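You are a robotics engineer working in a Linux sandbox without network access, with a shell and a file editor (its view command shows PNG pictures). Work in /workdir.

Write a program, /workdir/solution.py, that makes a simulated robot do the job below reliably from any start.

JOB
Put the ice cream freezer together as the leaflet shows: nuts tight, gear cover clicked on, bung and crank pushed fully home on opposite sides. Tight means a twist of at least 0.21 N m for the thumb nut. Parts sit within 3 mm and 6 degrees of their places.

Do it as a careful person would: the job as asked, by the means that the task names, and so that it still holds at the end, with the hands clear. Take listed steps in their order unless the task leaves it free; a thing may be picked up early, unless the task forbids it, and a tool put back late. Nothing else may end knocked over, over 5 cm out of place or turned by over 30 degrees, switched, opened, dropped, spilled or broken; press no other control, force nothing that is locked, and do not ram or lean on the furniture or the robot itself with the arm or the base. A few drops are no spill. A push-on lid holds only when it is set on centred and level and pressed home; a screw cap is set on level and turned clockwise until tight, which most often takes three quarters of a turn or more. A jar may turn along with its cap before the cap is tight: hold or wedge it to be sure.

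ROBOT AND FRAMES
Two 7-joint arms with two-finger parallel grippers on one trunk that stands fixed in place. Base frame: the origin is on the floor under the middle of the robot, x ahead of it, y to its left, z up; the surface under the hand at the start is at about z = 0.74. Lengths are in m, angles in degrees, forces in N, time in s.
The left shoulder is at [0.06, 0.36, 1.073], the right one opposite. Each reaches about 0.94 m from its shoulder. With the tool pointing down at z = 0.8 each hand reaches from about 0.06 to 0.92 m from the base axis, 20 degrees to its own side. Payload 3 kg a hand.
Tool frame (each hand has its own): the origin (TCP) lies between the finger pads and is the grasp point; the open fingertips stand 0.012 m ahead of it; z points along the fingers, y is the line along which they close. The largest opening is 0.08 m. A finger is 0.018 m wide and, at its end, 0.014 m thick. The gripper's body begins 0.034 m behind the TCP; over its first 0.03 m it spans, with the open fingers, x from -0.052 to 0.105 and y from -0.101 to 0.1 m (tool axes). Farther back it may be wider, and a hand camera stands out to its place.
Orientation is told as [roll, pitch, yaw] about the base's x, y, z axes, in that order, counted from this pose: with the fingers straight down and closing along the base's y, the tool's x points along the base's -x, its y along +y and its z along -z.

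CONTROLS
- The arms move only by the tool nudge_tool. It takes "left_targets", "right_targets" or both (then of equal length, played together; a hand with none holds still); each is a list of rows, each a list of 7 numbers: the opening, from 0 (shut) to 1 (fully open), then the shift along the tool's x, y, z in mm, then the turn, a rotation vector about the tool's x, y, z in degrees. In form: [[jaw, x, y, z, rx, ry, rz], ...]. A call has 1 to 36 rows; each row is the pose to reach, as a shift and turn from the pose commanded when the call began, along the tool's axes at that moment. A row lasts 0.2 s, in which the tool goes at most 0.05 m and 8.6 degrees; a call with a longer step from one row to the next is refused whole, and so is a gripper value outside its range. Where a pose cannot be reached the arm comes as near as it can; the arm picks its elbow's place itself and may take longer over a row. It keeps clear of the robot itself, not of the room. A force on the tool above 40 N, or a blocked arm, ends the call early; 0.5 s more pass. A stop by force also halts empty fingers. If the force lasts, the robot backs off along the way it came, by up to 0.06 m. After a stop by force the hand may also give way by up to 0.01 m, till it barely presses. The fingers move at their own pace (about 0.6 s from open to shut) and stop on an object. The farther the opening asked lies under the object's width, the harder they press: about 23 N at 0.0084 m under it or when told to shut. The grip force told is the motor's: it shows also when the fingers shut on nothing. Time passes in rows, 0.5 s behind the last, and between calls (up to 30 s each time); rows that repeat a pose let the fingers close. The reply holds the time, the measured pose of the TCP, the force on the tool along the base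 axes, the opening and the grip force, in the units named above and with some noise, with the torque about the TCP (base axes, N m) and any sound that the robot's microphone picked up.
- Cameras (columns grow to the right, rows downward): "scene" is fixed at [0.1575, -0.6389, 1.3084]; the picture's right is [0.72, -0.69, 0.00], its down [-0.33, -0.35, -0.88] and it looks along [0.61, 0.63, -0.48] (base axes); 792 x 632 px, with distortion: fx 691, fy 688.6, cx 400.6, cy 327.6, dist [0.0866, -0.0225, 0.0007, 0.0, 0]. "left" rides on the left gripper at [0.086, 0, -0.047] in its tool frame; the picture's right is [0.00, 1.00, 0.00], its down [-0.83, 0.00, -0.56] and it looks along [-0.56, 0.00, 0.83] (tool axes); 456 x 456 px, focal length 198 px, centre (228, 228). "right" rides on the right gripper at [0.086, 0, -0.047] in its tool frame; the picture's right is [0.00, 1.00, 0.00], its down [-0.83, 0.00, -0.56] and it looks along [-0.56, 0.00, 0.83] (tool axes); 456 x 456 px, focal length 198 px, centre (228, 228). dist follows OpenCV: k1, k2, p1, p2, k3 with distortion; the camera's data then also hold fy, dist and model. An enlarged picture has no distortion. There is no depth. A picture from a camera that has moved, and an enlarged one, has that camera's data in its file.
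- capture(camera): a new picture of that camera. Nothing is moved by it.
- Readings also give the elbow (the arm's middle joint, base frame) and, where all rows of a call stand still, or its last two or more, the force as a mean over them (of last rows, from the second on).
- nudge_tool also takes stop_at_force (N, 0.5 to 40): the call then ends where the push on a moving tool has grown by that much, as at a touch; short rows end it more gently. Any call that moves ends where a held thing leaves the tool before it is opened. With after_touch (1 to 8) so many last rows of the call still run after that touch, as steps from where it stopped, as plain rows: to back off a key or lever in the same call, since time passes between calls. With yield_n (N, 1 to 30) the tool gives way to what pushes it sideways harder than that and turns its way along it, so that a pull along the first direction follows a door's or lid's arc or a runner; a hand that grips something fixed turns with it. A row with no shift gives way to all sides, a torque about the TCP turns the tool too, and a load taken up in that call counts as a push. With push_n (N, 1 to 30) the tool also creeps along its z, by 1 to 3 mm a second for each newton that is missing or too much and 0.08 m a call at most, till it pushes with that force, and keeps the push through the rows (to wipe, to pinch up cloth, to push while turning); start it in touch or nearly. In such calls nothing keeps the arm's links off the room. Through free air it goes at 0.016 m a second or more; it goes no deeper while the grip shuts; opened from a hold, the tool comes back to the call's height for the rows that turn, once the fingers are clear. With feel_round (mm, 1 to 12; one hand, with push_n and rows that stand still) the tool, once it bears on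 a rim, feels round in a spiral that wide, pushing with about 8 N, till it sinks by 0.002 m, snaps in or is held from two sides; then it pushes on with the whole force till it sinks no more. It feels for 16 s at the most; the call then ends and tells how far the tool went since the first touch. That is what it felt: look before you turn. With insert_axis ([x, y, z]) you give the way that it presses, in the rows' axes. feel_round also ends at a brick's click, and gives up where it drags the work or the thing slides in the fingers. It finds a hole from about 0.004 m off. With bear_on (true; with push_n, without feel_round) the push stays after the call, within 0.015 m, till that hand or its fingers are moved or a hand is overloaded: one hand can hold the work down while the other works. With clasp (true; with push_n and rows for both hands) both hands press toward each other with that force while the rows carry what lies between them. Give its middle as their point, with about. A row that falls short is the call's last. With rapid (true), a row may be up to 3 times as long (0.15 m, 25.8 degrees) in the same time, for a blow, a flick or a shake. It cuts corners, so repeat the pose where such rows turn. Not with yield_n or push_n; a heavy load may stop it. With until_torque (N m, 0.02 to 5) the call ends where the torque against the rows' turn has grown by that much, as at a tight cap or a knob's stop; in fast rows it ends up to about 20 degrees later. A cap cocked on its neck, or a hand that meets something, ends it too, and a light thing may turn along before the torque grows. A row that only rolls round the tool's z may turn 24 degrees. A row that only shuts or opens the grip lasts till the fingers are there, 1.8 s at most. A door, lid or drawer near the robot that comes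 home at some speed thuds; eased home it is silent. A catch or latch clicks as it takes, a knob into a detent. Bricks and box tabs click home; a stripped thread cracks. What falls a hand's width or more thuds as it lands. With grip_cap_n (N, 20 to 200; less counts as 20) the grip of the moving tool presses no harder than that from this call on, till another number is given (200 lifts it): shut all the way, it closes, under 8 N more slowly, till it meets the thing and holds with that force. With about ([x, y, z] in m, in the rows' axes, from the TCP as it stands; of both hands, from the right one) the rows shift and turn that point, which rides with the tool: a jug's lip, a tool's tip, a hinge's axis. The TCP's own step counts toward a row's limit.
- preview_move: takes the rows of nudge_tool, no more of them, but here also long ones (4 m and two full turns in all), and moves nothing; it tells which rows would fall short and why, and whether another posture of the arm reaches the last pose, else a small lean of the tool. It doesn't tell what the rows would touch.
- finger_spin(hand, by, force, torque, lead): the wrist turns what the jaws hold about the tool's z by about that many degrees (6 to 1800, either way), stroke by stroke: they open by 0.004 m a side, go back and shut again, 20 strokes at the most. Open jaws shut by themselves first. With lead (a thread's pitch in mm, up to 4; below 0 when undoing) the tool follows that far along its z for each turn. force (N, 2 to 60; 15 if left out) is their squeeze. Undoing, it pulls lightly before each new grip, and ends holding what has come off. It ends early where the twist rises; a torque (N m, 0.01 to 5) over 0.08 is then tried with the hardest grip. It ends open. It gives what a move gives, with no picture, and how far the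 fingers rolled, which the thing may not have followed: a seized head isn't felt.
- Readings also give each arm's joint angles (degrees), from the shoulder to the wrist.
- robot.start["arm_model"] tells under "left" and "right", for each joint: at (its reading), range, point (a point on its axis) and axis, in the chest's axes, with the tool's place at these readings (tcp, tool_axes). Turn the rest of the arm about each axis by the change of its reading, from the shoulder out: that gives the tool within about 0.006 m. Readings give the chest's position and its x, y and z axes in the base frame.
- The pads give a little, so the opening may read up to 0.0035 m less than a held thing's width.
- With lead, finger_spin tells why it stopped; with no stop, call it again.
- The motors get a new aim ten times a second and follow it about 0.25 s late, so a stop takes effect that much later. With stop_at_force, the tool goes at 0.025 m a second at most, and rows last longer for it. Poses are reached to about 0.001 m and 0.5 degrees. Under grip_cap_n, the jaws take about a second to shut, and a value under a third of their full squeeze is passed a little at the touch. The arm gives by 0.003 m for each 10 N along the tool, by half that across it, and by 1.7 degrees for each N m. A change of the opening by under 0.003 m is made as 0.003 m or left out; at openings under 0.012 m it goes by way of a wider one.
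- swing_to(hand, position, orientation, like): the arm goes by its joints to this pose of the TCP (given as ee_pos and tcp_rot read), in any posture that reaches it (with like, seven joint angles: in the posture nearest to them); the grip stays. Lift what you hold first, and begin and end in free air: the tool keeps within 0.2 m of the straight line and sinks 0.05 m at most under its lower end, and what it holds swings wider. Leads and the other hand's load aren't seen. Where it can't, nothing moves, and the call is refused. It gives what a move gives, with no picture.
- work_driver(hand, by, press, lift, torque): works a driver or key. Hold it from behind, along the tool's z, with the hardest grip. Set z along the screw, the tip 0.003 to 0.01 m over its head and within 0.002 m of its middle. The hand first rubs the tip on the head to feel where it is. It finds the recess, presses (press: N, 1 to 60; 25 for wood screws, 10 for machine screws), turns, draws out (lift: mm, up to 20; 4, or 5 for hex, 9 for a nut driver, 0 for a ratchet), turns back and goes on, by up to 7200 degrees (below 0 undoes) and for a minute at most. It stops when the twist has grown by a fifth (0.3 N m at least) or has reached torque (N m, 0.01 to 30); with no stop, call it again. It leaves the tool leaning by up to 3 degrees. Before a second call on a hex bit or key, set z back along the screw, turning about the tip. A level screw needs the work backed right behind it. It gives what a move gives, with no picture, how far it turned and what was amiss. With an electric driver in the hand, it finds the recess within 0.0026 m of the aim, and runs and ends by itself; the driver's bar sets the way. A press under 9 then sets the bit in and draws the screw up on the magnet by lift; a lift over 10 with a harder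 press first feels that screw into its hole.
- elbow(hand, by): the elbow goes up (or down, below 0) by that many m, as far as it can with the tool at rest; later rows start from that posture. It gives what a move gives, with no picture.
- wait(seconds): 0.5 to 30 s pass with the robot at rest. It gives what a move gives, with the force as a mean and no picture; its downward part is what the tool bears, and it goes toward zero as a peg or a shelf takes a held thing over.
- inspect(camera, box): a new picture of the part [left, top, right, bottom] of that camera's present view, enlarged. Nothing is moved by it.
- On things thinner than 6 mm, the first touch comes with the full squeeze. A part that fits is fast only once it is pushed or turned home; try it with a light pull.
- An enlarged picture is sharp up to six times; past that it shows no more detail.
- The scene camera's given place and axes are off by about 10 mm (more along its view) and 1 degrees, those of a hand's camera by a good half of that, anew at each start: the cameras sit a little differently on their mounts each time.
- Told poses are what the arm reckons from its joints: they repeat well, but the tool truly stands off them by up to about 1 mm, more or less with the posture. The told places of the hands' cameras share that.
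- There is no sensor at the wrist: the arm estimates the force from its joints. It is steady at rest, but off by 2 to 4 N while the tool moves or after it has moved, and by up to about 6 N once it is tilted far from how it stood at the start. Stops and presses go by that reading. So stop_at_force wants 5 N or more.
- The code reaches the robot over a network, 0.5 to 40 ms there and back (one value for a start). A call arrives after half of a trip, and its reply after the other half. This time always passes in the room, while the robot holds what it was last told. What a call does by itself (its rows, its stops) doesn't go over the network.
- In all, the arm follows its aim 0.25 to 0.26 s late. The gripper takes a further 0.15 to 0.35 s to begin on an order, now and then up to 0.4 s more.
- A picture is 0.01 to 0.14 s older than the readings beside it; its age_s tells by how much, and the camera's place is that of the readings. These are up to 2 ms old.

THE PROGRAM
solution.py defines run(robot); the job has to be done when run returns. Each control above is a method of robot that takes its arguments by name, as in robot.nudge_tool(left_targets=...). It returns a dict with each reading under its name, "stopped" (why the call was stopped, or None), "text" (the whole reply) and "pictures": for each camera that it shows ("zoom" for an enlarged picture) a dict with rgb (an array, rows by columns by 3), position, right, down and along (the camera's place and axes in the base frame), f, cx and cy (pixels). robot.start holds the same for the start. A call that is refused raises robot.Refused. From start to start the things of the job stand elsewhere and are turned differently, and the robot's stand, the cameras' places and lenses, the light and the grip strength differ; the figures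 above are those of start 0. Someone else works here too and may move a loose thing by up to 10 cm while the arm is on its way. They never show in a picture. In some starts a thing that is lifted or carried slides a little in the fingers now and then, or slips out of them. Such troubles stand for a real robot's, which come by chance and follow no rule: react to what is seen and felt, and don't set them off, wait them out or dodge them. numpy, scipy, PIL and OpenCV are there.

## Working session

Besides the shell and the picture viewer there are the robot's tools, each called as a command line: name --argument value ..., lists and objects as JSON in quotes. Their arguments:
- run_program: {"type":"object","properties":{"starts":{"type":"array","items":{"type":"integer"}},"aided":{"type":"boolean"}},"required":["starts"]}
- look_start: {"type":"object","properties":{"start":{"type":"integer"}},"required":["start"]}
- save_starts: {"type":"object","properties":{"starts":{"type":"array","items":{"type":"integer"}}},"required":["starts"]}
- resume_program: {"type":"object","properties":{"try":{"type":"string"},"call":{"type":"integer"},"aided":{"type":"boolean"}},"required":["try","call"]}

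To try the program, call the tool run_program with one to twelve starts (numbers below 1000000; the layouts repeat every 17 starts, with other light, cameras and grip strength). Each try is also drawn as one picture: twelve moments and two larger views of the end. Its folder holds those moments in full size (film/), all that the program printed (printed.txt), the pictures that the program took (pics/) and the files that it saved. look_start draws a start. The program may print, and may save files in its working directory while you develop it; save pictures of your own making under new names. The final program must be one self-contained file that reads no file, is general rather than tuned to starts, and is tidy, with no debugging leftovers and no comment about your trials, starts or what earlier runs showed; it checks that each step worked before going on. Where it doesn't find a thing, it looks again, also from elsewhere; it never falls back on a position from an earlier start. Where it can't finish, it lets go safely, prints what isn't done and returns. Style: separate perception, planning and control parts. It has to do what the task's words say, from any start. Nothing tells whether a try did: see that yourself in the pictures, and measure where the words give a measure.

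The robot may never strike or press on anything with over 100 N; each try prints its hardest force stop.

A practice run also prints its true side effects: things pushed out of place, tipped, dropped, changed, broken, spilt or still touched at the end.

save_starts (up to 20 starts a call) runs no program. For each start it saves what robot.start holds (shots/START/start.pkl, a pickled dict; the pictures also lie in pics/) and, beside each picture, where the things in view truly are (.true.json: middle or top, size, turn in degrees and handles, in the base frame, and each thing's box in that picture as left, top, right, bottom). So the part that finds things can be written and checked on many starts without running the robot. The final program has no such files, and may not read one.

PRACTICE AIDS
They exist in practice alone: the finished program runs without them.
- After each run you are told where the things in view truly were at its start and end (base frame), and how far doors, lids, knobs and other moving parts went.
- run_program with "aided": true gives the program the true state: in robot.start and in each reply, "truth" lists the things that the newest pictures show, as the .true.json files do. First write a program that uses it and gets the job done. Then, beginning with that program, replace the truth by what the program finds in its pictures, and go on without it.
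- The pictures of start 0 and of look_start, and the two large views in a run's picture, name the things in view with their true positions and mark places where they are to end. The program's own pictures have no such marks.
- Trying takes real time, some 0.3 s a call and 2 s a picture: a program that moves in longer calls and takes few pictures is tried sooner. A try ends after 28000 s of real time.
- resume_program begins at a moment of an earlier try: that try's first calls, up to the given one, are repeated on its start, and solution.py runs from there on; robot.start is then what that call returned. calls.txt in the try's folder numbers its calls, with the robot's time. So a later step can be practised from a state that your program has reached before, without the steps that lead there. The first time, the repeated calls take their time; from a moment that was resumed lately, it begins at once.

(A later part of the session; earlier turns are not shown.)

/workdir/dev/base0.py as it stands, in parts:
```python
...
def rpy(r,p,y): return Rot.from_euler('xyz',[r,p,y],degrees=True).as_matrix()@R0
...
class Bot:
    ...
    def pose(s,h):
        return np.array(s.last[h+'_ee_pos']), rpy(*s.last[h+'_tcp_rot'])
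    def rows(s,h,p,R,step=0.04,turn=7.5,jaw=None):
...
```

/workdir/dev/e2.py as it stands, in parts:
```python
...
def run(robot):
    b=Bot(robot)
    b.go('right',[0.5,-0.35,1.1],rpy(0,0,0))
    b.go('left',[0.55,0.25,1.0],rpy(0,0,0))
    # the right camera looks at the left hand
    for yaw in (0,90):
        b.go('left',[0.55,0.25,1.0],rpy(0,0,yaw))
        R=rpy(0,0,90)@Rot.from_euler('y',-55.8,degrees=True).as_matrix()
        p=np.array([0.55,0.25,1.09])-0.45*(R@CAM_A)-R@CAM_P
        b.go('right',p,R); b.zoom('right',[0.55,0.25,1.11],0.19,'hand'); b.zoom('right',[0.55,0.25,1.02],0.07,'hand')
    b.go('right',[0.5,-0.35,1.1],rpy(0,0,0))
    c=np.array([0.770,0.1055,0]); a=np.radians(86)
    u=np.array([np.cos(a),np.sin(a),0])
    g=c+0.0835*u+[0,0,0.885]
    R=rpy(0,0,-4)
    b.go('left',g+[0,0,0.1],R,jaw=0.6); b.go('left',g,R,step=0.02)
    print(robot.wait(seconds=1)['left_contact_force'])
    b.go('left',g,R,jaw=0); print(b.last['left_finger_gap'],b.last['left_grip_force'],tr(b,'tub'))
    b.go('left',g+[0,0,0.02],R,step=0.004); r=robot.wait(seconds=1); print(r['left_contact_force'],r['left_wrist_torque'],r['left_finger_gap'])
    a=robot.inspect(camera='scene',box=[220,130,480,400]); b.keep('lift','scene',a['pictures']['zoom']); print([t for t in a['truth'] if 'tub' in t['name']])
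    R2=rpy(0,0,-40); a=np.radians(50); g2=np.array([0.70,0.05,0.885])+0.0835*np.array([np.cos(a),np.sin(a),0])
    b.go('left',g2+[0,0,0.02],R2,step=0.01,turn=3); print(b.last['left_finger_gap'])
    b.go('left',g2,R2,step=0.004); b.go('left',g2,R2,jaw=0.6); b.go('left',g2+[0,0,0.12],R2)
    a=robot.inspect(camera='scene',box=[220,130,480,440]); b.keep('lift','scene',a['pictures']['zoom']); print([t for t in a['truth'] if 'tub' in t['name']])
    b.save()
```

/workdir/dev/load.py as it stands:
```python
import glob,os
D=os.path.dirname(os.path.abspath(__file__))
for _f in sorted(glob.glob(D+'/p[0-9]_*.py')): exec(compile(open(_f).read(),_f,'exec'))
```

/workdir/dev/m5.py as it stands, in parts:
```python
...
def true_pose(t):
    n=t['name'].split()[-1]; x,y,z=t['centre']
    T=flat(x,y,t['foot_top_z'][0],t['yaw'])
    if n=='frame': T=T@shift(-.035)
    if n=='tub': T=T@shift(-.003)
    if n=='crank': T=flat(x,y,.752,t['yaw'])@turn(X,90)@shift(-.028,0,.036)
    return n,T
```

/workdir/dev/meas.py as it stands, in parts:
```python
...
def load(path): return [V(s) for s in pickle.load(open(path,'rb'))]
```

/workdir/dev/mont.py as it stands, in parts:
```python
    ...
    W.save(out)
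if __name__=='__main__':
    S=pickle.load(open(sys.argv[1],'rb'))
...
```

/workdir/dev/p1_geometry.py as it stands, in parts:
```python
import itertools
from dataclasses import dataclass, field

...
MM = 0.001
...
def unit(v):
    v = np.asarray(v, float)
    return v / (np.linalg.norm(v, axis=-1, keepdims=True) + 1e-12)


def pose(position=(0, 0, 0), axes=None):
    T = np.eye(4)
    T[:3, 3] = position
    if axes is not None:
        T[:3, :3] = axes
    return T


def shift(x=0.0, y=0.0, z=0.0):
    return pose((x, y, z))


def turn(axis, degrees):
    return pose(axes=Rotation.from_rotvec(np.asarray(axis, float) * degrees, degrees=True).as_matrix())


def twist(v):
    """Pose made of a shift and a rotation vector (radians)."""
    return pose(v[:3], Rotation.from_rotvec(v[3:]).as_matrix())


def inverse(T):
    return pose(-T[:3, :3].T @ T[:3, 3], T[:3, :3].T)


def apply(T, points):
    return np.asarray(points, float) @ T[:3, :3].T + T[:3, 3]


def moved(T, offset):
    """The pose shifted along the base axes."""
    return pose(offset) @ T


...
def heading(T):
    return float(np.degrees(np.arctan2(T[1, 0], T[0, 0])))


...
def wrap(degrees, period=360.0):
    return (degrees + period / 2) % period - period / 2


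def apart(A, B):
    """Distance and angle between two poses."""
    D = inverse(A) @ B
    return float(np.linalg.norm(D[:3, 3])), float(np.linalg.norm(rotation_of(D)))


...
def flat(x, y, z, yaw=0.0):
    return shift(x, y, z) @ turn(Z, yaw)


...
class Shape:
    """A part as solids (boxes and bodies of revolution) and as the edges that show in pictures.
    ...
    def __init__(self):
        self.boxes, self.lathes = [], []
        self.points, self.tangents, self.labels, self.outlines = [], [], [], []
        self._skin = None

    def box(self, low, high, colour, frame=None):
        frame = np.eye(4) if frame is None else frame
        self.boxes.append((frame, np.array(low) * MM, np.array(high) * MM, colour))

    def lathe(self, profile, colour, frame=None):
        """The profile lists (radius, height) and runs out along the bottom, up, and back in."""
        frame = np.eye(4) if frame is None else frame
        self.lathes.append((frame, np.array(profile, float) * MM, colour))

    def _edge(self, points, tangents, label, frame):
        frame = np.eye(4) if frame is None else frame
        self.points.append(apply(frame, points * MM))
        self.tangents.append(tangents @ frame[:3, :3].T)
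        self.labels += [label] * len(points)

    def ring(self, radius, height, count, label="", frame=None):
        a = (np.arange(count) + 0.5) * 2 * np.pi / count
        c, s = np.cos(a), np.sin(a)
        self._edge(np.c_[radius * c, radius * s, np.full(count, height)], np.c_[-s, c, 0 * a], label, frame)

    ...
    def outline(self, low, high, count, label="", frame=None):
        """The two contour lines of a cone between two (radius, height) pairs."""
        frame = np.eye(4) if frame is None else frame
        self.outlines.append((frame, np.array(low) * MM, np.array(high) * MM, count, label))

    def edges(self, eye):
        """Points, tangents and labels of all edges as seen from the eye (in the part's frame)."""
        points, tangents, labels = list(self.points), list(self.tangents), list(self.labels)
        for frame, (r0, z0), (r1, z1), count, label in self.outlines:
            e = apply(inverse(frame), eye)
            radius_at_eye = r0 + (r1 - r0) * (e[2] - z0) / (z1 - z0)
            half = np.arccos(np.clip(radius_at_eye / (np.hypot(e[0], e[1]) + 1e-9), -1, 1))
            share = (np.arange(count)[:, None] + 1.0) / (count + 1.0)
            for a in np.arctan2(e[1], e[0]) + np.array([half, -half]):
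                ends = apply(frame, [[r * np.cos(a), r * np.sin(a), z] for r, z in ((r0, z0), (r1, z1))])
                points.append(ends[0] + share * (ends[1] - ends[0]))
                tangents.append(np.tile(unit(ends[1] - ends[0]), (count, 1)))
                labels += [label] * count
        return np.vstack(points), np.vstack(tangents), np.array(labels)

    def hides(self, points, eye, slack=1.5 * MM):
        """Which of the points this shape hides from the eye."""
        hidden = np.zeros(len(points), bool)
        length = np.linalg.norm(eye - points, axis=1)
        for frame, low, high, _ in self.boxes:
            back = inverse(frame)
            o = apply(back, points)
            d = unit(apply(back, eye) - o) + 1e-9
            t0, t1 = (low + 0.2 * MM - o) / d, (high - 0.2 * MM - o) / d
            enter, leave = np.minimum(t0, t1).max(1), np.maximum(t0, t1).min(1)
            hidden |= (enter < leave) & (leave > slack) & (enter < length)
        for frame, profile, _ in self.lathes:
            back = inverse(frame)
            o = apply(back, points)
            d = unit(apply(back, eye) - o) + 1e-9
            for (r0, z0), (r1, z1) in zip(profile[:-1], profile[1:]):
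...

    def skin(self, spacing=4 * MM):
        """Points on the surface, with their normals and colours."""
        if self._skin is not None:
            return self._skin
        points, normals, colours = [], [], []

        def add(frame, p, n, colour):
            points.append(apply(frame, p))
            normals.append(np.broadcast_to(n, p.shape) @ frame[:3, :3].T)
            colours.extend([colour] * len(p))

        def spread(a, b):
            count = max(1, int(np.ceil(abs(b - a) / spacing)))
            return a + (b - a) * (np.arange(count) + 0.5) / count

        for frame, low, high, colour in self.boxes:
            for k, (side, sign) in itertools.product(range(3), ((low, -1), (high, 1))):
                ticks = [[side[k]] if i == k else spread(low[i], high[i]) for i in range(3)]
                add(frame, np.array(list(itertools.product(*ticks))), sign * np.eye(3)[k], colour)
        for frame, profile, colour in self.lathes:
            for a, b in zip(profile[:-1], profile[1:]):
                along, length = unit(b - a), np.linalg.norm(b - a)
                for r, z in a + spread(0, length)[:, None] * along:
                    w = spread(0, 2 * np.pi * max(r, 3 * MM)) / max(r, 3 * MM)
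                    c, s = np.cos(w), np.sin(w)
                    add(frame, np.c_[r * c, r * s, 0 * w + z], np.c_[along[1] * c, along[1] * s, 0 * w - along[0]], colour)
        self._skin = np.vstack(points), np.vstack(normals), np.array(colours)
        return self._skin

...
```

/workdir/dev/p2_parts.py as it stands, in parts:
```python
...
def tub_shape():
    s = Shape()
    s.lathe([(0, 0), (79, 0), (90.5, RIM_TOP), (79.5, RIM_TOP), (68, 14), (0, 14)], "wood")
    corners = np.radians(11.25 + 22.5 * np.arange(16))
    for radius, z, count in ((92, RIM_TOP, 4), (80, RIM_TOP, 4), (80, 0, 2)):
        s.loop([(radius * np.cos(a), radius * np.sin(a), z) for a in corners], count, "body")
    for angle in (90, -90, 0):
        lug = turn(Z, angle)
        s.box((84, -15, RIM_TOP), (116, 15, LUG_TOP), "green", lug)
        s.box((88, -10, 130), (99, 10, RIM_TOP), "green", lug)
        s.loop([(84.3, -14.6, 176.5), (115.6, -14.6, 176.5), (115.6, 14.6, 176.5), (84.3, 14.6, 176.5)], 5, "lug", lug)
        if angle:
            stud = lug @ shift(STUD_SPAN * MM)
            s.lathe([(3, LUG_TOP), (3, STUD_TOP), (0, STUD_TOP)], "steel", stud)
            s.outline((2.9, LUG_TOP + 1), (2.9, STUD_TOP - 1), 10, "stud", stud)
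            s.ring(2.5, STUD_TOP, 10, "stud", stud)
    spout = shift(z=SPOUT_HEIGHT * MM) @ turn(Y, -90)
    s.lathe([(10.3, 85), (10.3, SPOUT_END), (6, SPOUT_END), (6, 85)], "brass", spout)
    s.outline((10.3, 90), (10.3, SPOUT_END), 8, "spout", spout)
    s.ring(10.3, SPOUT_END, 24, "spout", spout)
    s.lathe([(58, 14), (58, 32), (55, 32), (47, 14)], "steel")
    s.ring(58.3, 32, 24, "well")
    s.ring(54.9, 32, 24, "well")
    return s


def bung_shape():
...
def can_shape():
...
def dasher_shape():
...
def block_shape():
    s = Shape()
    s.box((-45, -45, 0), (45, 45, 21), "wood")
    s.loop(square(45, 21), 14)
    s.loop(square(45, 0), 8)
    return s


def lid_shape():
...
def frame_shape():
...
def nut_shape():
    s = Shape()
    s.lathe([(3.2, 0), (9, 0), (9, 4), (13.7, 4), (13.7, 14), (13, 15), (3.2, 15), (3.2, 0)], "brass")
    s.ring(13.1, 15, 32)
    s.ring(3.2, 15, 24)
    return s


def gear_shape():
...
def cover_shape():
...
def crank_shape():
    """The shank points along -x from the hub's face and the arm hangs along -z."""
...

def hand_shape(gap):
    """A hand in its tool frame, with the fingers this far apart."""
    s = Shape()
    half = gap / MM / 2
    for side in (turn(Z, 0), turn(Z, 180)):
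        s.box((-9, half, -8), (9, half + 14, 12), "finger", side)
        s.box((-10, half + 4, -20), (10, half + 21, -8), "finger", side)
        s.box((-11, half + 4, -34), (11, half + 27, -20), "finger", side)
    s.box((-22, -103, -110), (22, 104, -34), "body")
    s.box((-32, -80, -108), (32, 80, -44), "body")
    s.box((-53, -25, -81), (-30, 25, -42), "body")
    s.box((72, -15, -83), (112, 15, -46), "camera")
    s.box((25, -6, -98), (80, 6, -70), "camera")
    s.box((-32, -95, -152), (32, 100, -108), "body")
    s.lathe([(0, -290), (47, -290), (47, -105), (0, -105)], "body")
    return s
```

View /tmp/a.png

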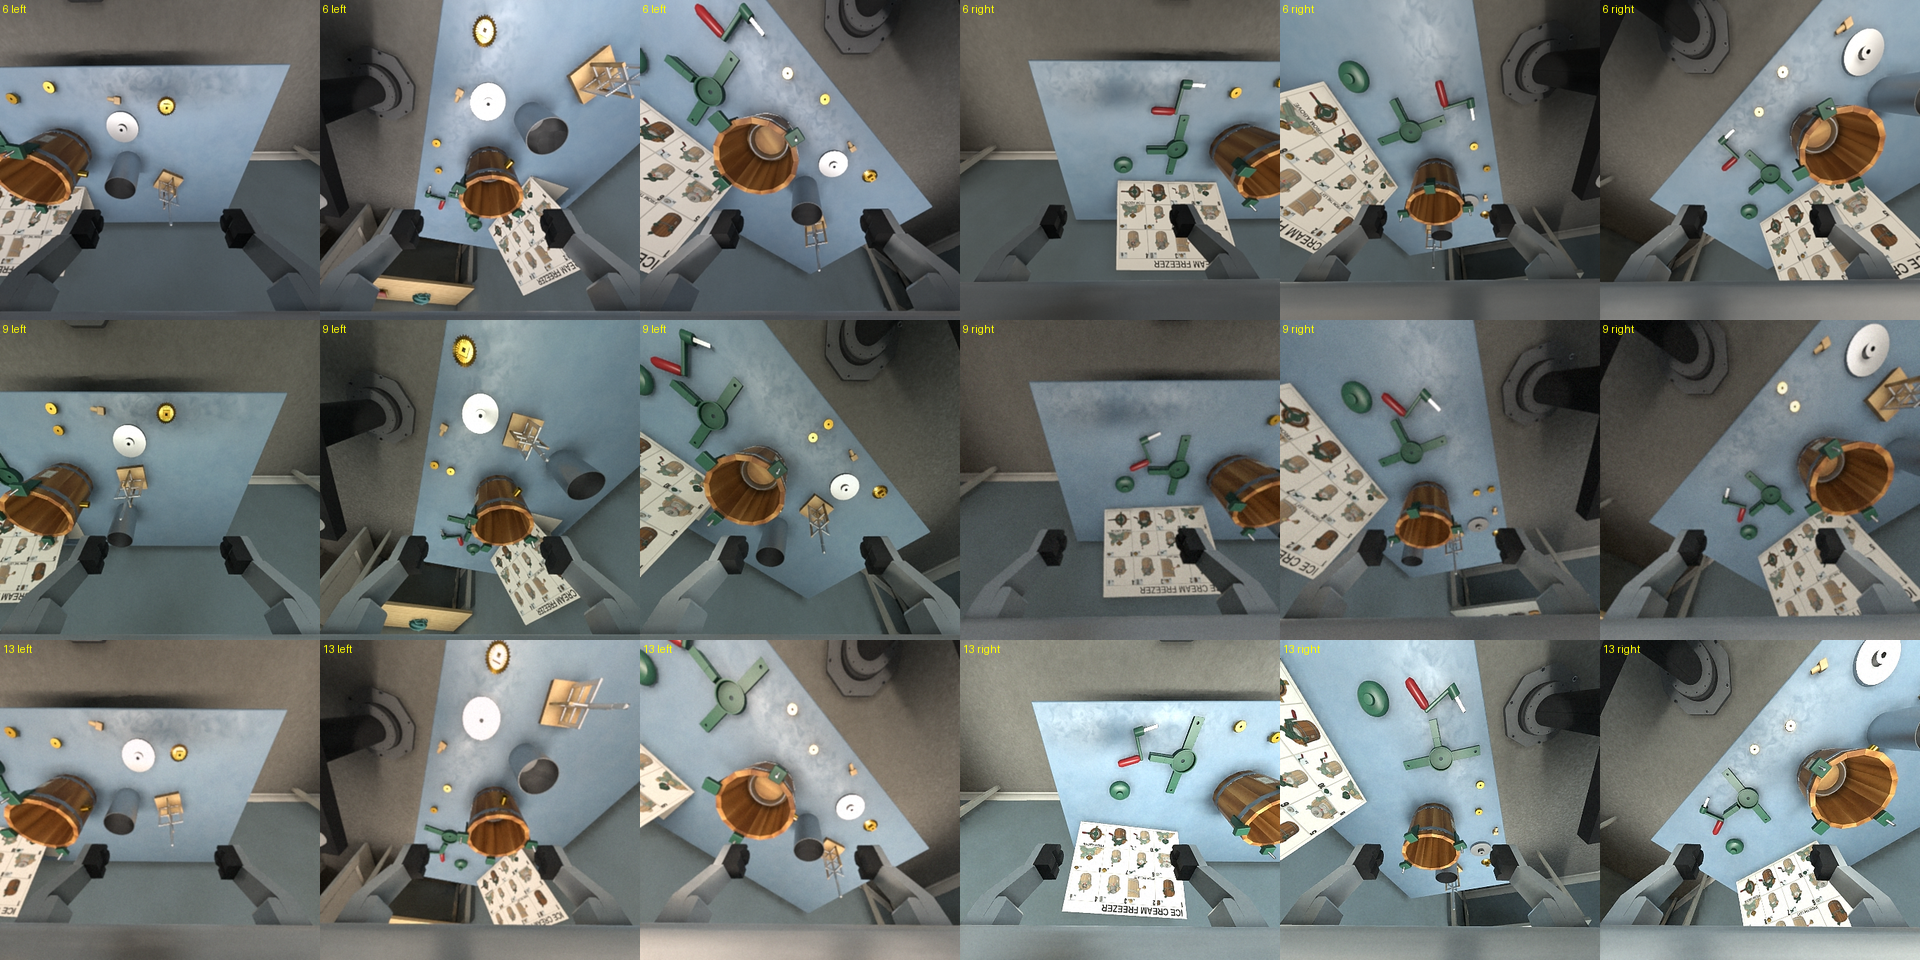

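```bash
cd /workdir/dev; python3 - <<'E'
import pickle,glob,json,numpy as np
for st in range(17):
    s=pickle.load(open(f'../shots/{st}/start.pkl','rb'))
    z=set()
    for f in glob.glob(f'../shots/{st}/pics/*.true.json'):
        j=json.load(open(f)); j=j if isinstance(j,list) else j.get('things',j)
        for t in j:
            if 'foot_top_z' in t: z.add(t['foot_top_z'][0])
    print(st,np.round(s['chest position'],3),np.round(s['left_ee_pos'],2),np.round(s['left_tcp_rot']),np.round(s['right_ee_pos'],2),np.round(s['right_tcp_rot']),z)
print(s.keys())
E
cat > p3_perception.py <<'E'


# ----------------------------------------------------------------------------
# Perception: finds the parts in the hand cameras' pictures by colour and edges
# ----------------------------------------------------------------------------

SIDES = ("left", "right")
TABLE = 0.74
TABLE_AREA = (0.52, 1.10, -0.53, 0.73)
CAMERA = pose((0.086, 0, -0.047), np.c_[Y, unit((-0.827, 0, -0.562)), unit((-0.562, 0, 0.827))])
MOUNT_SPREAD = np.array([5 * MM] * 3 + [0.01] * 3)
ARM_SPREAD = 0.4 * MM


def spread(xy=0.0, z=0.0, tilt=0.0, yaw=0.0):
    """How far a pose may be off, given in mm and degrees."""
    return np.r_[np.broadcast_to(xy, 2) * MM, z * MM, np.radians(np.broadcast_to(tilt, 2)), np.radians(yaw)] + 1e-6


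def ramp(value, low, high):
    return np.clip((value - low) / (high - low), 0, 1)


@dataclass(eq=False)
class Thing:
    """A part and what is known of its place. It rests on its carrier: the table, a hand or a part."""

    name: str
    shape: Shape
    period: float
    mark: tuple
    mark_radius: float
    mark_colour: str
    rest: np.ndarray = field(default_factory=pose)
    carrier: object = None
    local: np.ndarray = None

    @property
    def known(self):
        return self.local is not None

    @property
    def pose(self):
        return self.local if self.carrier is None else self.carrier.pose @ self.local

    @property
    def position(self):
        return self.pose[:3, 3]

    @property
    def middle(self):
        return apply(self.pose, self.shape.ball()[0])

    @property
    def holder(self):
        """The side of the hand that holds it, if any."""
        return getattr(self.carrier, "side", None)

    def put(self, where, carrier=None):
        self.carrier = carrier
        self.local = where if carrier is None or where is None else inverse(carrier.pose) @ where

    def lying(self, x, y, yaw):
        """Its pose on the table, with its mark at x, y."""
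        mark = apply(self.rest, np.array(self.mark) * MM)
        return flat(x, y, TABLE, yaw) @ shift(-mark[0], -mark[1]) @ self.rest


def make_things():
    things = [
        Thing("tub", tub_shape(), 360, (0, 0, 120), 70, "wood"),
        Thing("frame", frame_shape(), 360, (0, 0, 12), 34, "green"),
        Thing("cover", cover_shape(), 0, (0, 0, 22), 30, "green"),
        Thing("crank", crank_shape(), 360, (60, 0, -73), 12, "red", shift(z=12 * MM) @ turn(X, 90)),
        Thing("block", block_shape(), 90, (0, 0, 21), 42, "wood"),
        Thing("dasher", dasher_shape(), 180, (0, 0, 17), 42, "wood", shift(z=4 * MM)),
        Thing("can", can_shape(), 0, (0, 0, 140), 40, "dark"),
        Thing("lid", lid_shape(), 0, (0, 0, 12), 46, "steel"),
        Thing("gear", gear_shape(), 90, (0, 0, 8), 26, "brass"),
        Thing("bung", bung_shape(), 360, (-4, 0, 16), 11, "wood"),
        Thing("first nut", nut_shape(), 0, (0, 0, 13), 12, "brass"),
        Thing("second nut", nut_shape(), 0, (0, 0, 13), 12, "brass"),
    ]
    return {thing.name: thing for thing in things}


@dataclass(eq=False)
class Stance:
    """Where the hands stood for some pictures, and how far the camera's arm was truly off."""

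    side: str
    tools: dict
    gaps: dict
    offset: np.ndarray = field(default_factory=lambda: np.zeros(3))


class View:
    """One picture, with its colour and edge maps."""

    def __init__(self, picture, stance):
        self.stance, self.side = stance, stance.side
        self.rgb = np.asarray(picture["rgb"])
        axes = Rotation.from_matrix(np.c_[picture["right"], picture["down"], picture["along"]]).as_matrix()
        self.told = pose(picture["position"], axes)
        self.focal, self.centre = picture["f"], np.array([picture["cx"], picture["cy"]]) - 0.5
        self.size = np.array(self.rgb.shape[1::-1])
        self.image = cv2.GaussianBlur(16 * np.sqrt(self.rgb.astype(np.float32) + 4), (0, 0), 0.8)
        self.noise = float(np.median(np.linalg.norm(self.image[::3, 2::3] - self.image[::3, :-2:3], axis=2))) / 2
        self.table_colour = None
        self._colours = self._edges = None

    def logs(self):
        """Red against green, blue against green, and brightness."""
        v = np.log(cv2.GaussianBlur(self.rgb.astype(np.float32), (0, 0), 0.7) + 6)
        return np.dstack([v[..., 0] - v[..., 1], v[..., 2] - v[..., 1], v.max(2)])

    def colour(self, name):
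        if self._colours is None:
            logs = self.logs()
            a, b = logs[..., 0] - self.table_colour[0], logs[..., 1] - self.table_colour[1]
            bare = (abs(a) < 0.04) & (abs(b) < 0.04)
            light = logs[..., 2] - (np.median(logs[..., 2][bare]) if bare.mean() > 0.05 else self.table_colour[2])
            red = ramp(a + b, 0.3, 0.55)
            grey = ramp(a - b, 0.04, 0.1) * (1 - ramp(a - b, 0.3, 0.45)) * ramp(a, -0.04, 0.0)
            maps = {
                "wood": ramp(a, 0.08, 0.16) * ramp(-b, 0.1, 0.2) * (1 - ramp(-a - b, 0.25, 0.45)) * (1 - red),
                "brass": ramp(a, -0.02, 0.06) * ramp(-b, 0.15, 0.3) * ramp(-a - b, 0.08, 0.22),
                "green": ramp(-a, 0.02, 0.12) * ramp(-b, 0.05, 0.13),
                "red": red,
                "steel": grey * ramp(light, -0.45, -0.15),
                "dark": grey * ramp(-light, 0.1, 0.45),
            }
            maps["brass"] = np.maximum(maps["brass"], 0.5 * ramp(self.rgb[..., :2].min(2), 235, 250))
            self._colours = {key: (255 * value).astype(np.uint8) for key, value in maps.items()}
        return self._colours.get(name)

    def edge_maps(self):
        """How strong an edge runs near each pixel, for eight directions of its normal."""
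        if self._edges is None:
            gx, gy = (cv2.Sobel(self.image, cv2.CV_32F, i, 1 - i, scale=1 / 8) for i in (1, 0))
            xx, xy, yy = (gx * gx).sum(2), (gx * gy).sum(2), (gy * gy).sum(2)
            angles = np.arange(8) * np.pi / 8
            along = [np.sqrt(np.maximum(c * c * xx + 2 * c * s * xy + s * s * yy, 0))
                     for c, s in zip(np.cos(angles), np.sin(angles))]
            maps = [np.sqrt(ramp(along[k] - along[k - 4], 1.5 * self.noise, 1.5 * self.noise + 14)) for k in range(8)]
            self._edges = np.array([cv2.GaussianBlur(255 * m, (0, 0), 1.2) for m in maps]).astype(np.uint8)
        return self._edges

    def pixels(self, local):
        return local[..., :2] / np.maximum(local[..., 2:], 1e-3) * self.focal + self.centre

    def inside(self, uv, margin=3):
        return ((uv >= margin) & (uv < self.size - 1 - margin)).all(-1)

    def lookup(self, uv):
        at = np.clip(np.rint(uv), 0, self.size - 1).astype(int)
        return at[..., 1], at[..., 0]


@dataclass
class Edges:
    """The edges of one part as measured in one picture."""

    thing: Thing
    view: View
    points: np.ndarray
    pixels: np.ndarray
    normals: np.ndarray
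    found: np.ndarray
    scale: float


class Scene:
    """What is known of all parts and of the cameras' true places on the hands."""

    def __init__(self):
        self.things = make_things()
        self.mounts = {side: np.zeros(6) for side in SIDES}
        self.mount_weight = np.diag(np.tile(MOUNT_SPREAD, 2) ** -2.0)
        self.table_colours = {}

    def __getitem__(self, name):
        return self.things[name]

    def known(self, but=()):
        return [thing for thing in self.things.values() if thing.known and thing not in but]

    def view(self, picture, stance):
        view = View(picture, stance)
        if view.side not in self.table_colours:
            grid = np.mgrid[0.55:0.9:0.005, -0.5:0.7:0.005].reshape(2, -1).T
            uv = self.project(view, np.c_[grid, np.full(len(grid), TABLE)])
            samples = view.logs()[view.lookup(uv[view.inside(uv) & (uv[:, 1] < 0.6 * view.size[1])])]
            self.table_colours[view.side] = np.median(samples, axis=0)
        view.table_colour = self.table_colours[view.side]
        return view

    def camera(self, view):
        return moved(view.told @ twist(self.mounts[view.side]), view.stance.offset)

    def project(self, view, points):
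        return view.pixels(apply(inverse(self.camera(view)), points))

    def tool(self, view, side):
        tool = view.stance.tools[side]
        return moved(tool, view.stance.offset) if side == view.side else tool

    def pose_in(self, view, thing):
        return self.tool(view, thing.holder) @ thing.local if thing.holder else thing.pose

    def solids(self, view, but=()):
        found = [(thing.shape, self.pose_in(view, thing)) for thing in self.known(but)]
        for side in SIDES:
            found.append((hand_shape(round(view.stance.gaps[side], 3), side != view.side), self.tool(view, side)))
        return found

    def visible(self, view, thing, where, points):
        """Which of the part's points show in the picture when it stands there."""
        eye, world = self.camera(view)[:3, 3], apply(where, points)
        seen = view.inside(self.project(view, world))
        for shape, at in [(thing.shape, where)] + self.solids(view, but=[thing]):
            if seen.any():
                back = inverse(at)
                seen[seen] = ~shape.hides(apply(back, world[seen]), apply(back, eye))
        return seen

    def edge_points(self, view, thing, where):
        points, tangents = thing.shape.edges(apply(inverse(where), self.camera(view)[:3, 3]))
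        seen = self.visible(view, thing, where, points)
        return points[seen], tangents[seen]

    def face_points(self, view, thing, where):
        points, normals, colours = thing.shape.skin()
        toward = unit(apply(inverse(where), self.camera(view)[:3, 3]) - points)
        chosen = np.flatnonzero(((toward * normals).sum(1) > 0.3) & (colours != "mirror"))
        chosen = np.random.RandomState(0).permutation(chosen)[:300]
        chosen = chosen[self.visible(view, thing, where, points[chosen])]
        return points[chosen], colours[chosen]

    def normals(self, view, where, points, tangents):
        uv = self.project(view, apply(where, points))
        along = unit(self.project(view, apply(where, points + 0.1 * MM * tangents)) - uv)
        return uv, np.c_[-along[:, 1], along[:, 0]]

    def scale(self, view, point):
        """Pixels to the metre at that point."""
        return view.focal / max(apply(inverse(self.camera(view)), point)[2], 0.02)

    # Searching

    def seeds(self, thing, views, count, step=4 * MM):
        """The places on the table that best show the colour of the part's mark."""
        x0, x1, y0, y1 = TABLE_AREA
        grid = np.moveaxis(np.mgrid[x0:x1:step, y0:y1:step], 0, -1)
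        height = TABLE + apply(thing.rest, np.array(thing.mark) * MM)[2]
        points = np.dstack([grid, np.full(grid.shape[:2], height)])
        total, weight = np.zeros(grid.shape[:2]), np.zeros(grid.shape[:2])
        for view in views:
            covered = np.zeros(view.rgb.shape[:2], np.uint8)
            for shape, at in self.solids(view, but=[thing]):
                for corners in shape.hulls():
                    local = apply(inverse(self.camera(view)) @ at, corners)
                    if (local[:, 2] > 0.01).sum() > 2:
                        hull = cv2.convexHull(view.pixels(local[local[:, 2] > 0.01]).astype(np.int32))
                        cv2.fillConvexPoly(covered, hull, 1)
            uv = self.project(view, points)
            at = view.lookup(uv)
            usable = view.inside(uv) & (covered[at] == 0)
            total += usable * view.colour(thing.mark_colour)[at] / 255
            weight += usable
        evidence = total / (weight + 0.3)
        radius = thing.mark_radius * MM / step
        evidence = cv2.GaussianBlur(evidence, (0, 0), 0.6 * radius) - 0.5 * cv2.GaussianBlur(evidence, (0, 0), 1.6 * radius)
        found = []
        while len(found) < count and evidence.max() > 0.05:
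            at = np.unravel_index(evidence.argmax(), evidence.shape)
            found.append(grid[at])
            evidence[np.linalg.norm(grid - grid[at], axis=2) < max(thing.mark_radius, 18) * MM] = 0
        return found

    def match(self, thing, views, where, offsets):
        """How well edges and colours fit the part there, for each of the shifts."""
        total, weight = np.zeros(len(offsets)), 0.0
        for view in views:
            points, tangents = self.edge_points(view, thing, where)
            if len(points) < 12:
                continue
            normals = self.normals(view, where, points, tangents)[1]
            bins = np.rint(np.arctan2(normals[:, 1], normals[:, 0]) * 8 / np.pi).astype(int) % 8
            rows, columns = view.lookup(self.project(view, apply(where, points) + offsets[:, None]))
            score = view.edge_maps()[bins, rows, columns].mean(1) / 255
            faces, colours = self.face_points(view, thing, where)
            rows, columns = view.lookup(self.project(view, apply(where, faces) + offsets[:, None]))
            for name in set(colours):
                chosen = colours == name
                score += 0.5 * view.colour(name)[rows[:, chosen], columns[:, chosen]].sum(1) / 255 / len(faces)
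            share = len(points) * min(self.scale(view, where[:3, 3]), 1500)
            total, weight = total + share * score, weight + share
        return total / (weight + 1e-9)

    def best_near(self, thing, views, place, reach, yaws):
        """The best pose on the table with the mark within reach of that place, and its score."""
        ticks = np.linspace(-reach, reach, 2 * int(np.clip(reach / (2 * MM), 2, 7)) + 1)
        offsets = np.array([(x, y, 0) for x in ticks for y in ticks])
        scores = np.array([self.match(thing, views, thing.lying(*place, yaw), offsets) for yaw in yaws])
        i, k = np.unravel_index(scores.argmax(), scores.shape)
        return place + offsets[k, :2], yaws[i], scores[i, k]

    def search_near(self, thing, views, place):
        step = 15 if thing.name == "bung" else 10
        yaws = np.arange(0, thing.period, step) if thing.period else [0]
        place, yaw, _ = self.best_near(thing, views, place, max(0.5 * thing.mark_radius, 10) * MM, yaws)
        yaws = yaw + np.linspace(-0.6, 0.6, 7) * step if thing.period else [0]
        place, yaw, score = self.best_near(thing, views, place, 6 * MM, yaws)
        return thing.lying(*place, yaw), score

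    def find(self, thing, views):
        """Searches the whole table for the part; tells whether it was found."""
        thing.put(None)
        best, best_score = None, 0.0
        for place in self.seeds(thing, views, 4):
            where = self.search_near(thing, self.best_views(views, np.r_[place, TABLE], 3), place)[0]
            thing.put(where)
            self.fit({thing: self.on_table(thing)}, views, (3, 2, 1))
            edges, colour = self.agreement(thing, views)
            if edges > 0.4 and colour > 0.4 and edges + 0.5 * colour > best_score:
                best, best_score = thing.pose, edges + 0.5 * colour
            thing.put(None)
            if best_score > 1.1:
                break
        thing.put(best)
        return thing.known

    def best_views(self, views, point, count):
        showing = [view for view in views if view.inside(self.project(view, point), 12)]
        return sorted(showing, key=lambda view: -self.scale(view, point))[:count]

    @staticmethod
    def on_table(thing):
        return spread(xy=10, yaw=15 if thing.period else 0)

    # Fitting

    def measure(self, view, thing, reach):
        """Finds the part's edges in the picture, at most this many mm from where they are expected."""
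        where = self.pose_in(view, thing)
        points, tangents = self.edge_points(view, thing, where)
        if len(points) < 6:
            return None
        uv, normals = self.normals(view, where, points, tangents)
        scale = self.scale(view, apply(where, points.mean(0)))
        span = int(max(2, reach * MM * scale)) + 1
        steps = np.arange(-span - 1, span + 2)
        profile = 0
        for aside in range(-2, 3):
            at = uv[:, None] + steps[None, :, None] * normals[:, None] + aside * normals[:, None, ::-1] * (1, -1)
            profile = profile + cv2.remap(view.image, at.astype(np.float32), None, cv2.INTER_LINEAR,
                                          borderMode=cv2.BORDER_REPLICATE) / 5
        slope, steps = np.linalg.norm(profile[:, 2:] - profile[:, :-2], axis=2) / 2, steps[2:-2]
        before, here, after = slope[:, :-2], slope[:, 1:-1], slope[:, 2:]
        peak = (here > before) & (here >= after) & (here > 0.7 + 1.5 * view.noise)
        merit = peak * np.sqrt(here) * np.exp(-0.5 * (steps / (0.6 * span)) ** 2)
        at = np.arange(len(points)), merit.argmax(1)
        fine = np.clip(0.5 * (before[at] - after[at]) / (before[at] - 2 * here[at] + after[at] - 1e-6), -0.5, 0.5)
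        return Edges(thing, view, points, uv + (steps[at[1]] + fine)[:, None] * normals, normals, merit[at] > 0, scale)

    def misses(self, edges):
        """How far the model's edges lie from the measured ones, in m."""
        world = apply(self.pose_in(edges.view, edges.thing), edges.points)
        return ((self.project(edges.view, world) - edges.pixels) * edges.normals).sum(1) / edges.scale

    def fit(self, spreads, views, reaches, calibrate=False, arm_spread=ARM_SPREAD):
        """Moves the parts, within their spreads, onto their edges in the pictures.

        A held part moves along its hand's axes. With calibrate, the cameras' mounts are fitted too.
        """
        things, stances = list(spreads), list(dict.fromkeys(view.stance for view in views))
        columns = {thing: 12 + 6 * i + np.arange(6) for i, thing in enumerate(things)}
        columns.update({stance: 12 + 6 * len(things) + 3 * i + np.arange(3) for i, stance in enumerate(stances)})
        columns.update({side: 6 * i + np.arange(6) for i, side in enumerate(SIDES)})
        prior = np.diag(np.concatenate([[1e-7] * 12, *spreads.values(), [arm_spread] * 3 * len(stances)]) ** -2.0)
        if calibrate:
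            prior[:12, :12] = self.mount_weight
        gone = np.concatenate([np.zeros(12 + 6 * len(things))] + [stance.offset for stance in stances])
        for reach in reaches:
            measured = [edges for view in views for thing in things if (edges := self.measure(view, thing, reach))]
            for loosening in (3.0, 1.5, 1.0):
                weight, pull = prior.copy(), -prior @ gone
                for edges in measured:
                    used, jacobian = self.jacobian(edges, columns)
                    miss = self.misses(edges)
                    grain = max(0.15 * MM, 0.4 / edges.scale)
                    trust = edges.found / (1 + (miss / loosening / max(1.5 * grain, reach * MM / 3)) ** 2) ** 2
                    trust /= grain ** 2 * (2 + len(miss) / 30)
                    weight[np.ix_(used, used)] += jacobian.T @ (jacobian * trust[:, None])
                    pull[used] -= jacobian.T @ (trust * miss)
                step = np.linalg.solve(weight, pull)
                gone += step
                for side in SIDES:
                    self.mounts[side] = self.mounts[side] + calibrate * step[columns[side]]
                for stance in stances:
                    stance.offset = stance.offset + step[columns[stance]]
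                for thing in things:
                    at = thing.local if thing.holder else thing.pose
                    at = pose(at[:3, 3]) @ twist(step[columns[thing]]) @ pose(axes=at[:3, :3])
                    thing.local = at if thing.holder or thing.carrier is None else inverse(thing.carrier.pose) @ at
        return np.linalg.inv(np.linalg.inv(weight)[:12, :12])

    def jacobian(self, edges, columns):
        view, thing = edges.view, edges.thing
        camera, where = self.camera(view), self.pose_in(view, thing)
        world = apply(where, edges.points)
        local = apply(inverse(camera), world)
        across = np.c_[edges.normals, -(edges.normals * local[:, :2]).sum(1) / local[:, 2]]
        across *= view.focal / local[:, 2:] / edges.scale
        way = across @ camera[:3, :3].T
        axes = self.tool(view, thing.holder)[:3, :3] if thing.holder else np.eye(3)
        jacobian = np.c_[way @ axes, np.cross(world - where[:3, 3], way) @ axes,
                         -across, -np.cross(local, across), -way * (thing.holder != view.side)]
        return np.r_[columns[thing], columns[view.side], columns[view.stance]], jacobian

    def agreement(self, thing, views):
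        """The shares of the part's edges and of its faces that the pictures bear out."""
        edge_hits, face_hits = [], []
        for view in views:
            edges = self.measure(view, thing, 1.0)
            if edges:
                near = abs(self.misses(edges)) < max(0.6 * MM, 0.9 / edges.scale)
                edge_hits.append((edges.found & near, min(edges.scale, 2000)))
                where = self.pose_in(view, thing)
                faces, colours = self.face_points(view, thing, where)
                rows, columns = view.lookup(self.project(view, apply(where, faces)))
                hits = [view.colour(name)[row, column] / 255 for name, row, column in zip(colours, rows, columns)]
                face_hits.append((hits, min(edges.scale, 2000)))
        return tuple(sum(np.sum(hits) * w for hits, w in kind) / (sum(len(hits) * w for hits, w in kind) + 5000)
                     for kind in (edge_hits, face_hits))

    def calibrate(self, things, views):
        """Learns where the cameras truly sit from parts seen in several stances."""
        spreads = {thing: self.on_table(thing) for thing in things}
        self.mount_weight = self.fit(spreads, views, (2, 1, 0.7), calibrate=True)

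    def find_tub(self, views):
        """Finds the tub and a first guess of the cameras' mounts; tells whether it was found."""
        tub = self["tub"]
        tub.put(None)
        for place in self.seeds(tub, views, 1):
            showing = self.best_views(views, np.r_[place, TABLE + 0.12], 12)
            stances = {view.stance: [other for other in showing if other.stance is view.stance] for view in showing}
            poses = [self.search_near(tub, group[:1], place)[0] for group in stances.values()]
            yaws = np.array([heading(where) for where in poses])
            agreeing = abs(wrap(yaws[:, None] - yaws)) < 10
            yaw = yaws[agreeing.sum(1).argmax()]
            places = np.array([self.best_near(tub, group[:1], place, 30 * MM, [yaw])[0] for group in stances.values()])
            tub.put(flat(*np.median(places, axis=0), TABLE, yaw))
            for stance, seen_at in zip(stances, places):
                stance.offset = np.r_[tub.position[:2] - seen_at, 0]
            spreads = {tub: self.on_table(tub)}
            self.fit(spreads, showing, (6, 4, 3, 2), arm_spread=10 * MM)
            self.fit(spreads, showing, (3, 2, 1), calibrate=True)
            if min(self.agreement(tub, showing)) < 0.4:
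                tub.put(None)
        return tub.known
E
python3 - <<'E'
import re
s=open('p1_geometry.py').read()
s=s.replace("import itertools\n","import functools\nimport itertools\n")
s=s.replace("self.points, self.tangents, self.labels, self.outlines = [], [], [], []\n        self._skin = None","self.points, self.tangents, self.outlines = [], [], []")
s=s.replace("def _edge(self, points, tangents, label, frame)","def _edge(self, points, tangents, frame)").replace("        self.labels += [label] * len(points)\n","")
s=s.replace(', label="", frame=None',', frame=None').replace(", label, frame)",", frame)").replace("count, label))","count))").replace("count, label in","count in")
s=s.replace("Points, tangents and labels of","Points and tangents of").replace("points, tangents, labels = list(self.points), list(self.tangents), list(self.labels)","points, tangents = list(self.points), list(self.tangents)").replace("                labels += [label] * count\n","").replace(", np.array(labels)","")
s=s.replace("""        length = np.linalg.norm(eye - points, axis=1)
""","""        length = np.linalg.norm(eye - points, axis=1)
        centre, radius = self.ball()
        if np.linalg.norm(np.cross(centre - points, unit(eye - points)), axis=1).min() > radius:
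            return hidden
""")
s=s.replace("""    def skin(self, spacing=4 * MM):
""","""    @functools.cache
    def hulls(self):
        \"\"\"For each solid, points that span it.\"\"\"
        found = [apply(frame, list(itertools.product(*zip(low, high)))) for frame, low, high, _ in self.boxes]
        for frame, profile, _ in self.lathes:
            found.append(apply(frame, [(r * np.cos(a), r * np.sin(a), z)
                                       for r, z in profile for a in np.arange(16) * np.pi / 8]))
        return found

    @functools.cache
    def ball(self):
        \"\"\"Middle and radius of a ball round the shape.\"\"\"
        points = np.vstack(self.hulls())
        centre = (points.min(0) + points.max(0)) / 2
        return centre, float(np.linalg.norm(points - centre, axis=1).max())

    @functools.cache
    def skin(self, spacing=4 * MM):
""")
s=s.replace("""        if self._skin is not None:
            return self._skin
""","").replace("""        self._skin = np.vstack(points), np.vstack(normals), np.array(colours)
        return self._skin""","        return np.vstack(points), np.vstack(normals), np.array(colours)")
s=s.replace("def spread(a, b)","def ticks(a, b)").replace("ticks = [[side[k]] if i == k else spread(","axes = [[side[k]] if i == k else ticks(").replace("product(*ticks)","product(*axes)").replace("spread(0,","ticks(0,")
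open('p1_geometry.py','w').write(s)
s=open('p2_parts.py').read()
s=re.sub(r', "(body|lug|stud|spout|well|rim|wall|shaft|tip|wing|hub|arm|socket|shank|handle|)"(?=[,)])',lambda m:'',s[:s.index('def hand_shape')])+'''@functools.cache
def hand_shape(gap, whole=True):
    """A hand in its tool frame, with the fingers this far apart."""
    s = Shape()
    half = gap / MM / 2
    for side in (turn(Z, 0), turn(Z, 180)):
        s.box((-9, half, -8), (9, half + 14, 12), "finger", side)
        s.box((-10, half + 4, -20), (10, half + 21, -8), "finger", side)
        s.box((-11, half + 4, -34), (11, half + 27, -20), "finger", side)
    s.box((-22, -103, -110), (22, 104, -34), "body")
    if whole:
        s.box((-32, -80, -108), (32, 80, -44), "body")
        s.box((-53, -25, -81), (-30, 25, -42), "body")
        s.box((72, -15, -83), (112, 15, -46), "body")
        s.box((25, -6, -98), (80, 6, -70), "body")
        s.box((-32, -95, -152), (32, 100, -108), "body")
        s.lathe([(0, -290), (47, -290), (47, -105), (0, -105)], "body")
    return s
'''
open('p2_parts.py','w').write(s)
E
cat > t1.py <<'E'
from load import *
import pickle,sys,time
from base0 import rpy
def true_pose(t):
    n=t['name'].split()[-1]; x,y,z=t['centre']
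    T=flat(x,y,t['foot_top_z'][0],t['yaw'])
    if n=='frame': T=T@shift(-.035)
    if n=='tub': T=T@shift(-.003)
    if n=='crank': T=flat(x,y,.752,t['yaw'])@turn(X,90)@shift(-.028,0,.036)
    return n,T
def views_of(S,sc):
    out=[];st=None
    for s in S:
        r=s['read']
        if s['tag']=='wide': st=Stance(s['hand'],{h:pose(r[h+'_ee_pos'],rpy(*r[h+'_tcp_rot'])) for h in SIDES},{h:r[h+'_finger_gap'] for h in SIDES})
        v=sc.view(s['pic'],st); v.tag=s['tag']; out.append(v)
    return out
if __name__=='__main__':
  for st in map(int,sys.argv[1:]):
    S=pickle.load(open(f'../runs/007_start{st}/shots.pkl','rb')); sc=Scene(); V=views_of(S,sc)
    tr=[true_pose(t) for t in S[0]['all']]
    def err(th):
        if not th.known: return 'NONE'
        c=[T for n,T in tr if n==th.name.split()[-1]]; T=min(c,key=lambda T:np.linalg.norm(T[:3,3]-th.position))
        return '%s %.1f'%(np.round((th.position-T[:3,3])[:2]/MM,1),wrap(heading(th.pose)-heading(T),th.period) if th.period else 0)
    W=[v for v in V if v.tag=='wide']; t=time.time()
    ok=sc.find_tub(W); print('start',st,'tub',err(sc['tub']),np.round(sc.agreement(sc['tub'],W),2) if ok else '',round(time.time()-t,1),'noise',np.round([W[0].noise,W[3].noise],2))
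    sc.calibrate([sc['tub']],[v for v in V if v.tag in('wide','tub')]); print(' ',err(sc['tub']),{h:(np.round(m[:3]/MM,1),np.round(np.degrees(m[3:]),2)) for h,m in sc.mounts.items()})
    for th in list(sc.things.values())[1:]:
        t=time.time(); ok=sc.find(th,W); print('  ',th.name,err(th),np.round(sc.agreement(th,W),2) if ok else '',round(time.time()-t,1))
E
python3 t1.py 0 9
```

```text
0 [ 0.    -0.     1.073] [0.52 0.28 1.08] [0. 0. 0.] [ 0.66 -0.19  1.14] [ 0. -0. -0.] {0.74, 0.744}
1 [-0.     0.     1.073] [0.53 0.17 1.11] [ 0.  0. -0.] [ 0.49 -0.21  1.07] [0. 0. 0.] {0.74, 0.744}
2 [-0.    -0.     1.073] [0.53 0.23 1.13] [0. 0. 0.] [ 0.63 -0.26  1.11] [0. 0. 0.] {0.74, 0.744}
3 [-0.    -0.     1.073] [0.5  0.22 1.11] [0. 0. 0.] [ 0.65 -0.26  1.11] [0. 0. 0.] {0.74, 0.744}
4 [-0.     0.     1.073] [0.6  0.28 1.15] [-0. -0.  0.] [ 0.57 -0.17  1.06] [0. 0. 0.] {0.74, 0.744}
5 [-0.     0.     1.073] [0.6  0.18 1.07] [0. 0. 0.] [ 0.48 -0.2   1.1 ] [0. 0. 0.] {0.74, 0.744}
6 [0.    0.    1.073] [0.54 0.18 1.09] [0. 0. 0.] [ 0.63 -0.2   1.07] [0. 0. 0.] {0.74, 0.744}
7 [0.    0.    1.073] [0.61 0.27 1.12] [0. 0. 0.] [ 0.56 -0.27  1.07] [-0.  0.  0.] {0.74, 0.744}
8 [0.    0.    1.073] [0.49 0.21 1.05] [ 0.  0. -0.] [ 0.65 -0.23  1.11] [0. 0. 0.] {0.74, 0.744}
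9 [0.    0.    1.073] [0.53 0.24 1.08] [0. 0. 0.] [ 0.54 -0.26  1.05] [0. 0. 0.] {0.74, 0.744}
10 [-0.    -0.     1.073] [0.57 0.28 1.11] [0. 0. 0.] [ 0.62 -0.3   1.08] [0. 0. 0.] {0.74, 0.744}
11 [ 0.    -0.     1.073] [0.59 0.26 1.06] [0. 0. 0.] [ 0.57 -0.27  1.15] [0. 0. 0.] {0.74, 0.744}
12 [0.    0.    1.073] [0.62 0.22 1.07] [-0. -0.  0.] [ 0.59 -0.21  1.14] [0. 0. 0.] {0.74, 0.744}
13 [ 0.    -0.     1.073] [0.51 0.16 1.08] [0. 0. 0.] [ 0.63 -0.26  1.11] [0. 0. 0.] {0.74, 0.744}
14 [ 0.    -0.     1.073] [0.61 0.28 1.12] [0. 0. 0.] [ 0.64 -0.25  1.08] [0. 0. 0.] {0.74, 0.744}
15 [-0.    -0.     1.073] [0.51 0.22 1.07] [0. 0. 0.] [ 0.54 -0.26  1.11] [0. 0. 0.] {0.74, 0.744}
16 [0.    0.    1.073] [0.56 0.26 1.11] [0. 0. 0.] [ 0.62 -0.2   1.06] [0. 0. 0.] {0.74, 0.744}
dict_keys(['stopped', 'text', 'clock', 'left_ee_pos', 'left_tcp_rot', 'left_contact_force', 'left_wrist_torque', 'left_finger_gap', 'left_grip_force', 'left_joint angles', 'left_elbow', 'right_ee_pos', 'right_tcp_rot', 'right_contact_force', 'right_wrist_torque', 'right_finger_gap', 'right_grip_force', 'right_joint angles', 'right_elbow', 'chest position', 'chest axes', 'pictures', 'arm_model'])
start 0 tub [1.1 1.1] 0.4 [0.81 0.86] 2.6 noise [0.66 1.11]
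  [0.9 0.7] 0.5 {'left': (array([-0.6, -0.5, -7.9]), array([-0.39, -0.42, -0.28])), 'right': (array([-1.7,  5.8, 11. ]), array([-0.23,  0.54, -0.45]))}
   frame [ 0.4 -0.3] 0.5 [0.71 0.79] 5.1
   cover [ 0.3 -0.5] 0.0 [0.51 0.81] 0.4
   crank [ 1.4 -1.4] -0.2 [0.76 0.75] 0.8
   block [0.5 0.7] 0.1 [0.72 0.72] 1.1
   dasher NONE  2.2
   can [0.8 0.3] 0.0 [0.66 0.85] 0.4
   lid [0.8 0.1] 0.0 [0.78 0.92] 0.2
   gear [1.  0.7] -3.5 [0.61 0.73] 1.1
   bung [1.1 0.8] 2.0 [0.73 0.88] 0.4
   first nut [1.  0.2] 0.0 [0.89 0.76] 0.1
   second nut [0.7 0.3] 0.0 [0.89 0.78] 0.1
start 9 tub [0.2 0. ] 0.3 [0.85 0.86] 2.8 noise [0.83 1.18]
  [-0.  0.] 0.4 {'left': (array([-3.7, -4.6, -0.8]), array([ 0.47,  0.13, -0.22])), 'right': (array([-1.2, -1.8, -3.7]), array([-0.23,  0.41,  0.6 ]))}
   frame [ 0.5 -1.4] 0.0 [0.71 0.84] 1.4
   cover [-1.7  0.4] 0.0 [0.55 0.79] 0.4
   crank [ 0.  -0.8] -0.3 [0.75 0.79] 0.9
   block [ 1.2 -0.3] 0.3 [0.83 0.89] 0.4
   dasher NONE  2.3
   can [1.5 0.8] 0.0 [0.8  0.86] 0.1
   lid [-0.2 -0.3] 0.0 [0.78 0.91] 0.1
   gear [ 0.2 -0.1] 0.9 [0.69 0.84] 0.3
   bung [1.  0.2] 1.1 [0.76 0.86] 0.4
   first nut [ 0.9 -0. ] 0.0 [0.89 0.81] 0.1
   second nut [0.5 0.1] 0.0 [0.88 0.79] 0.1
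```

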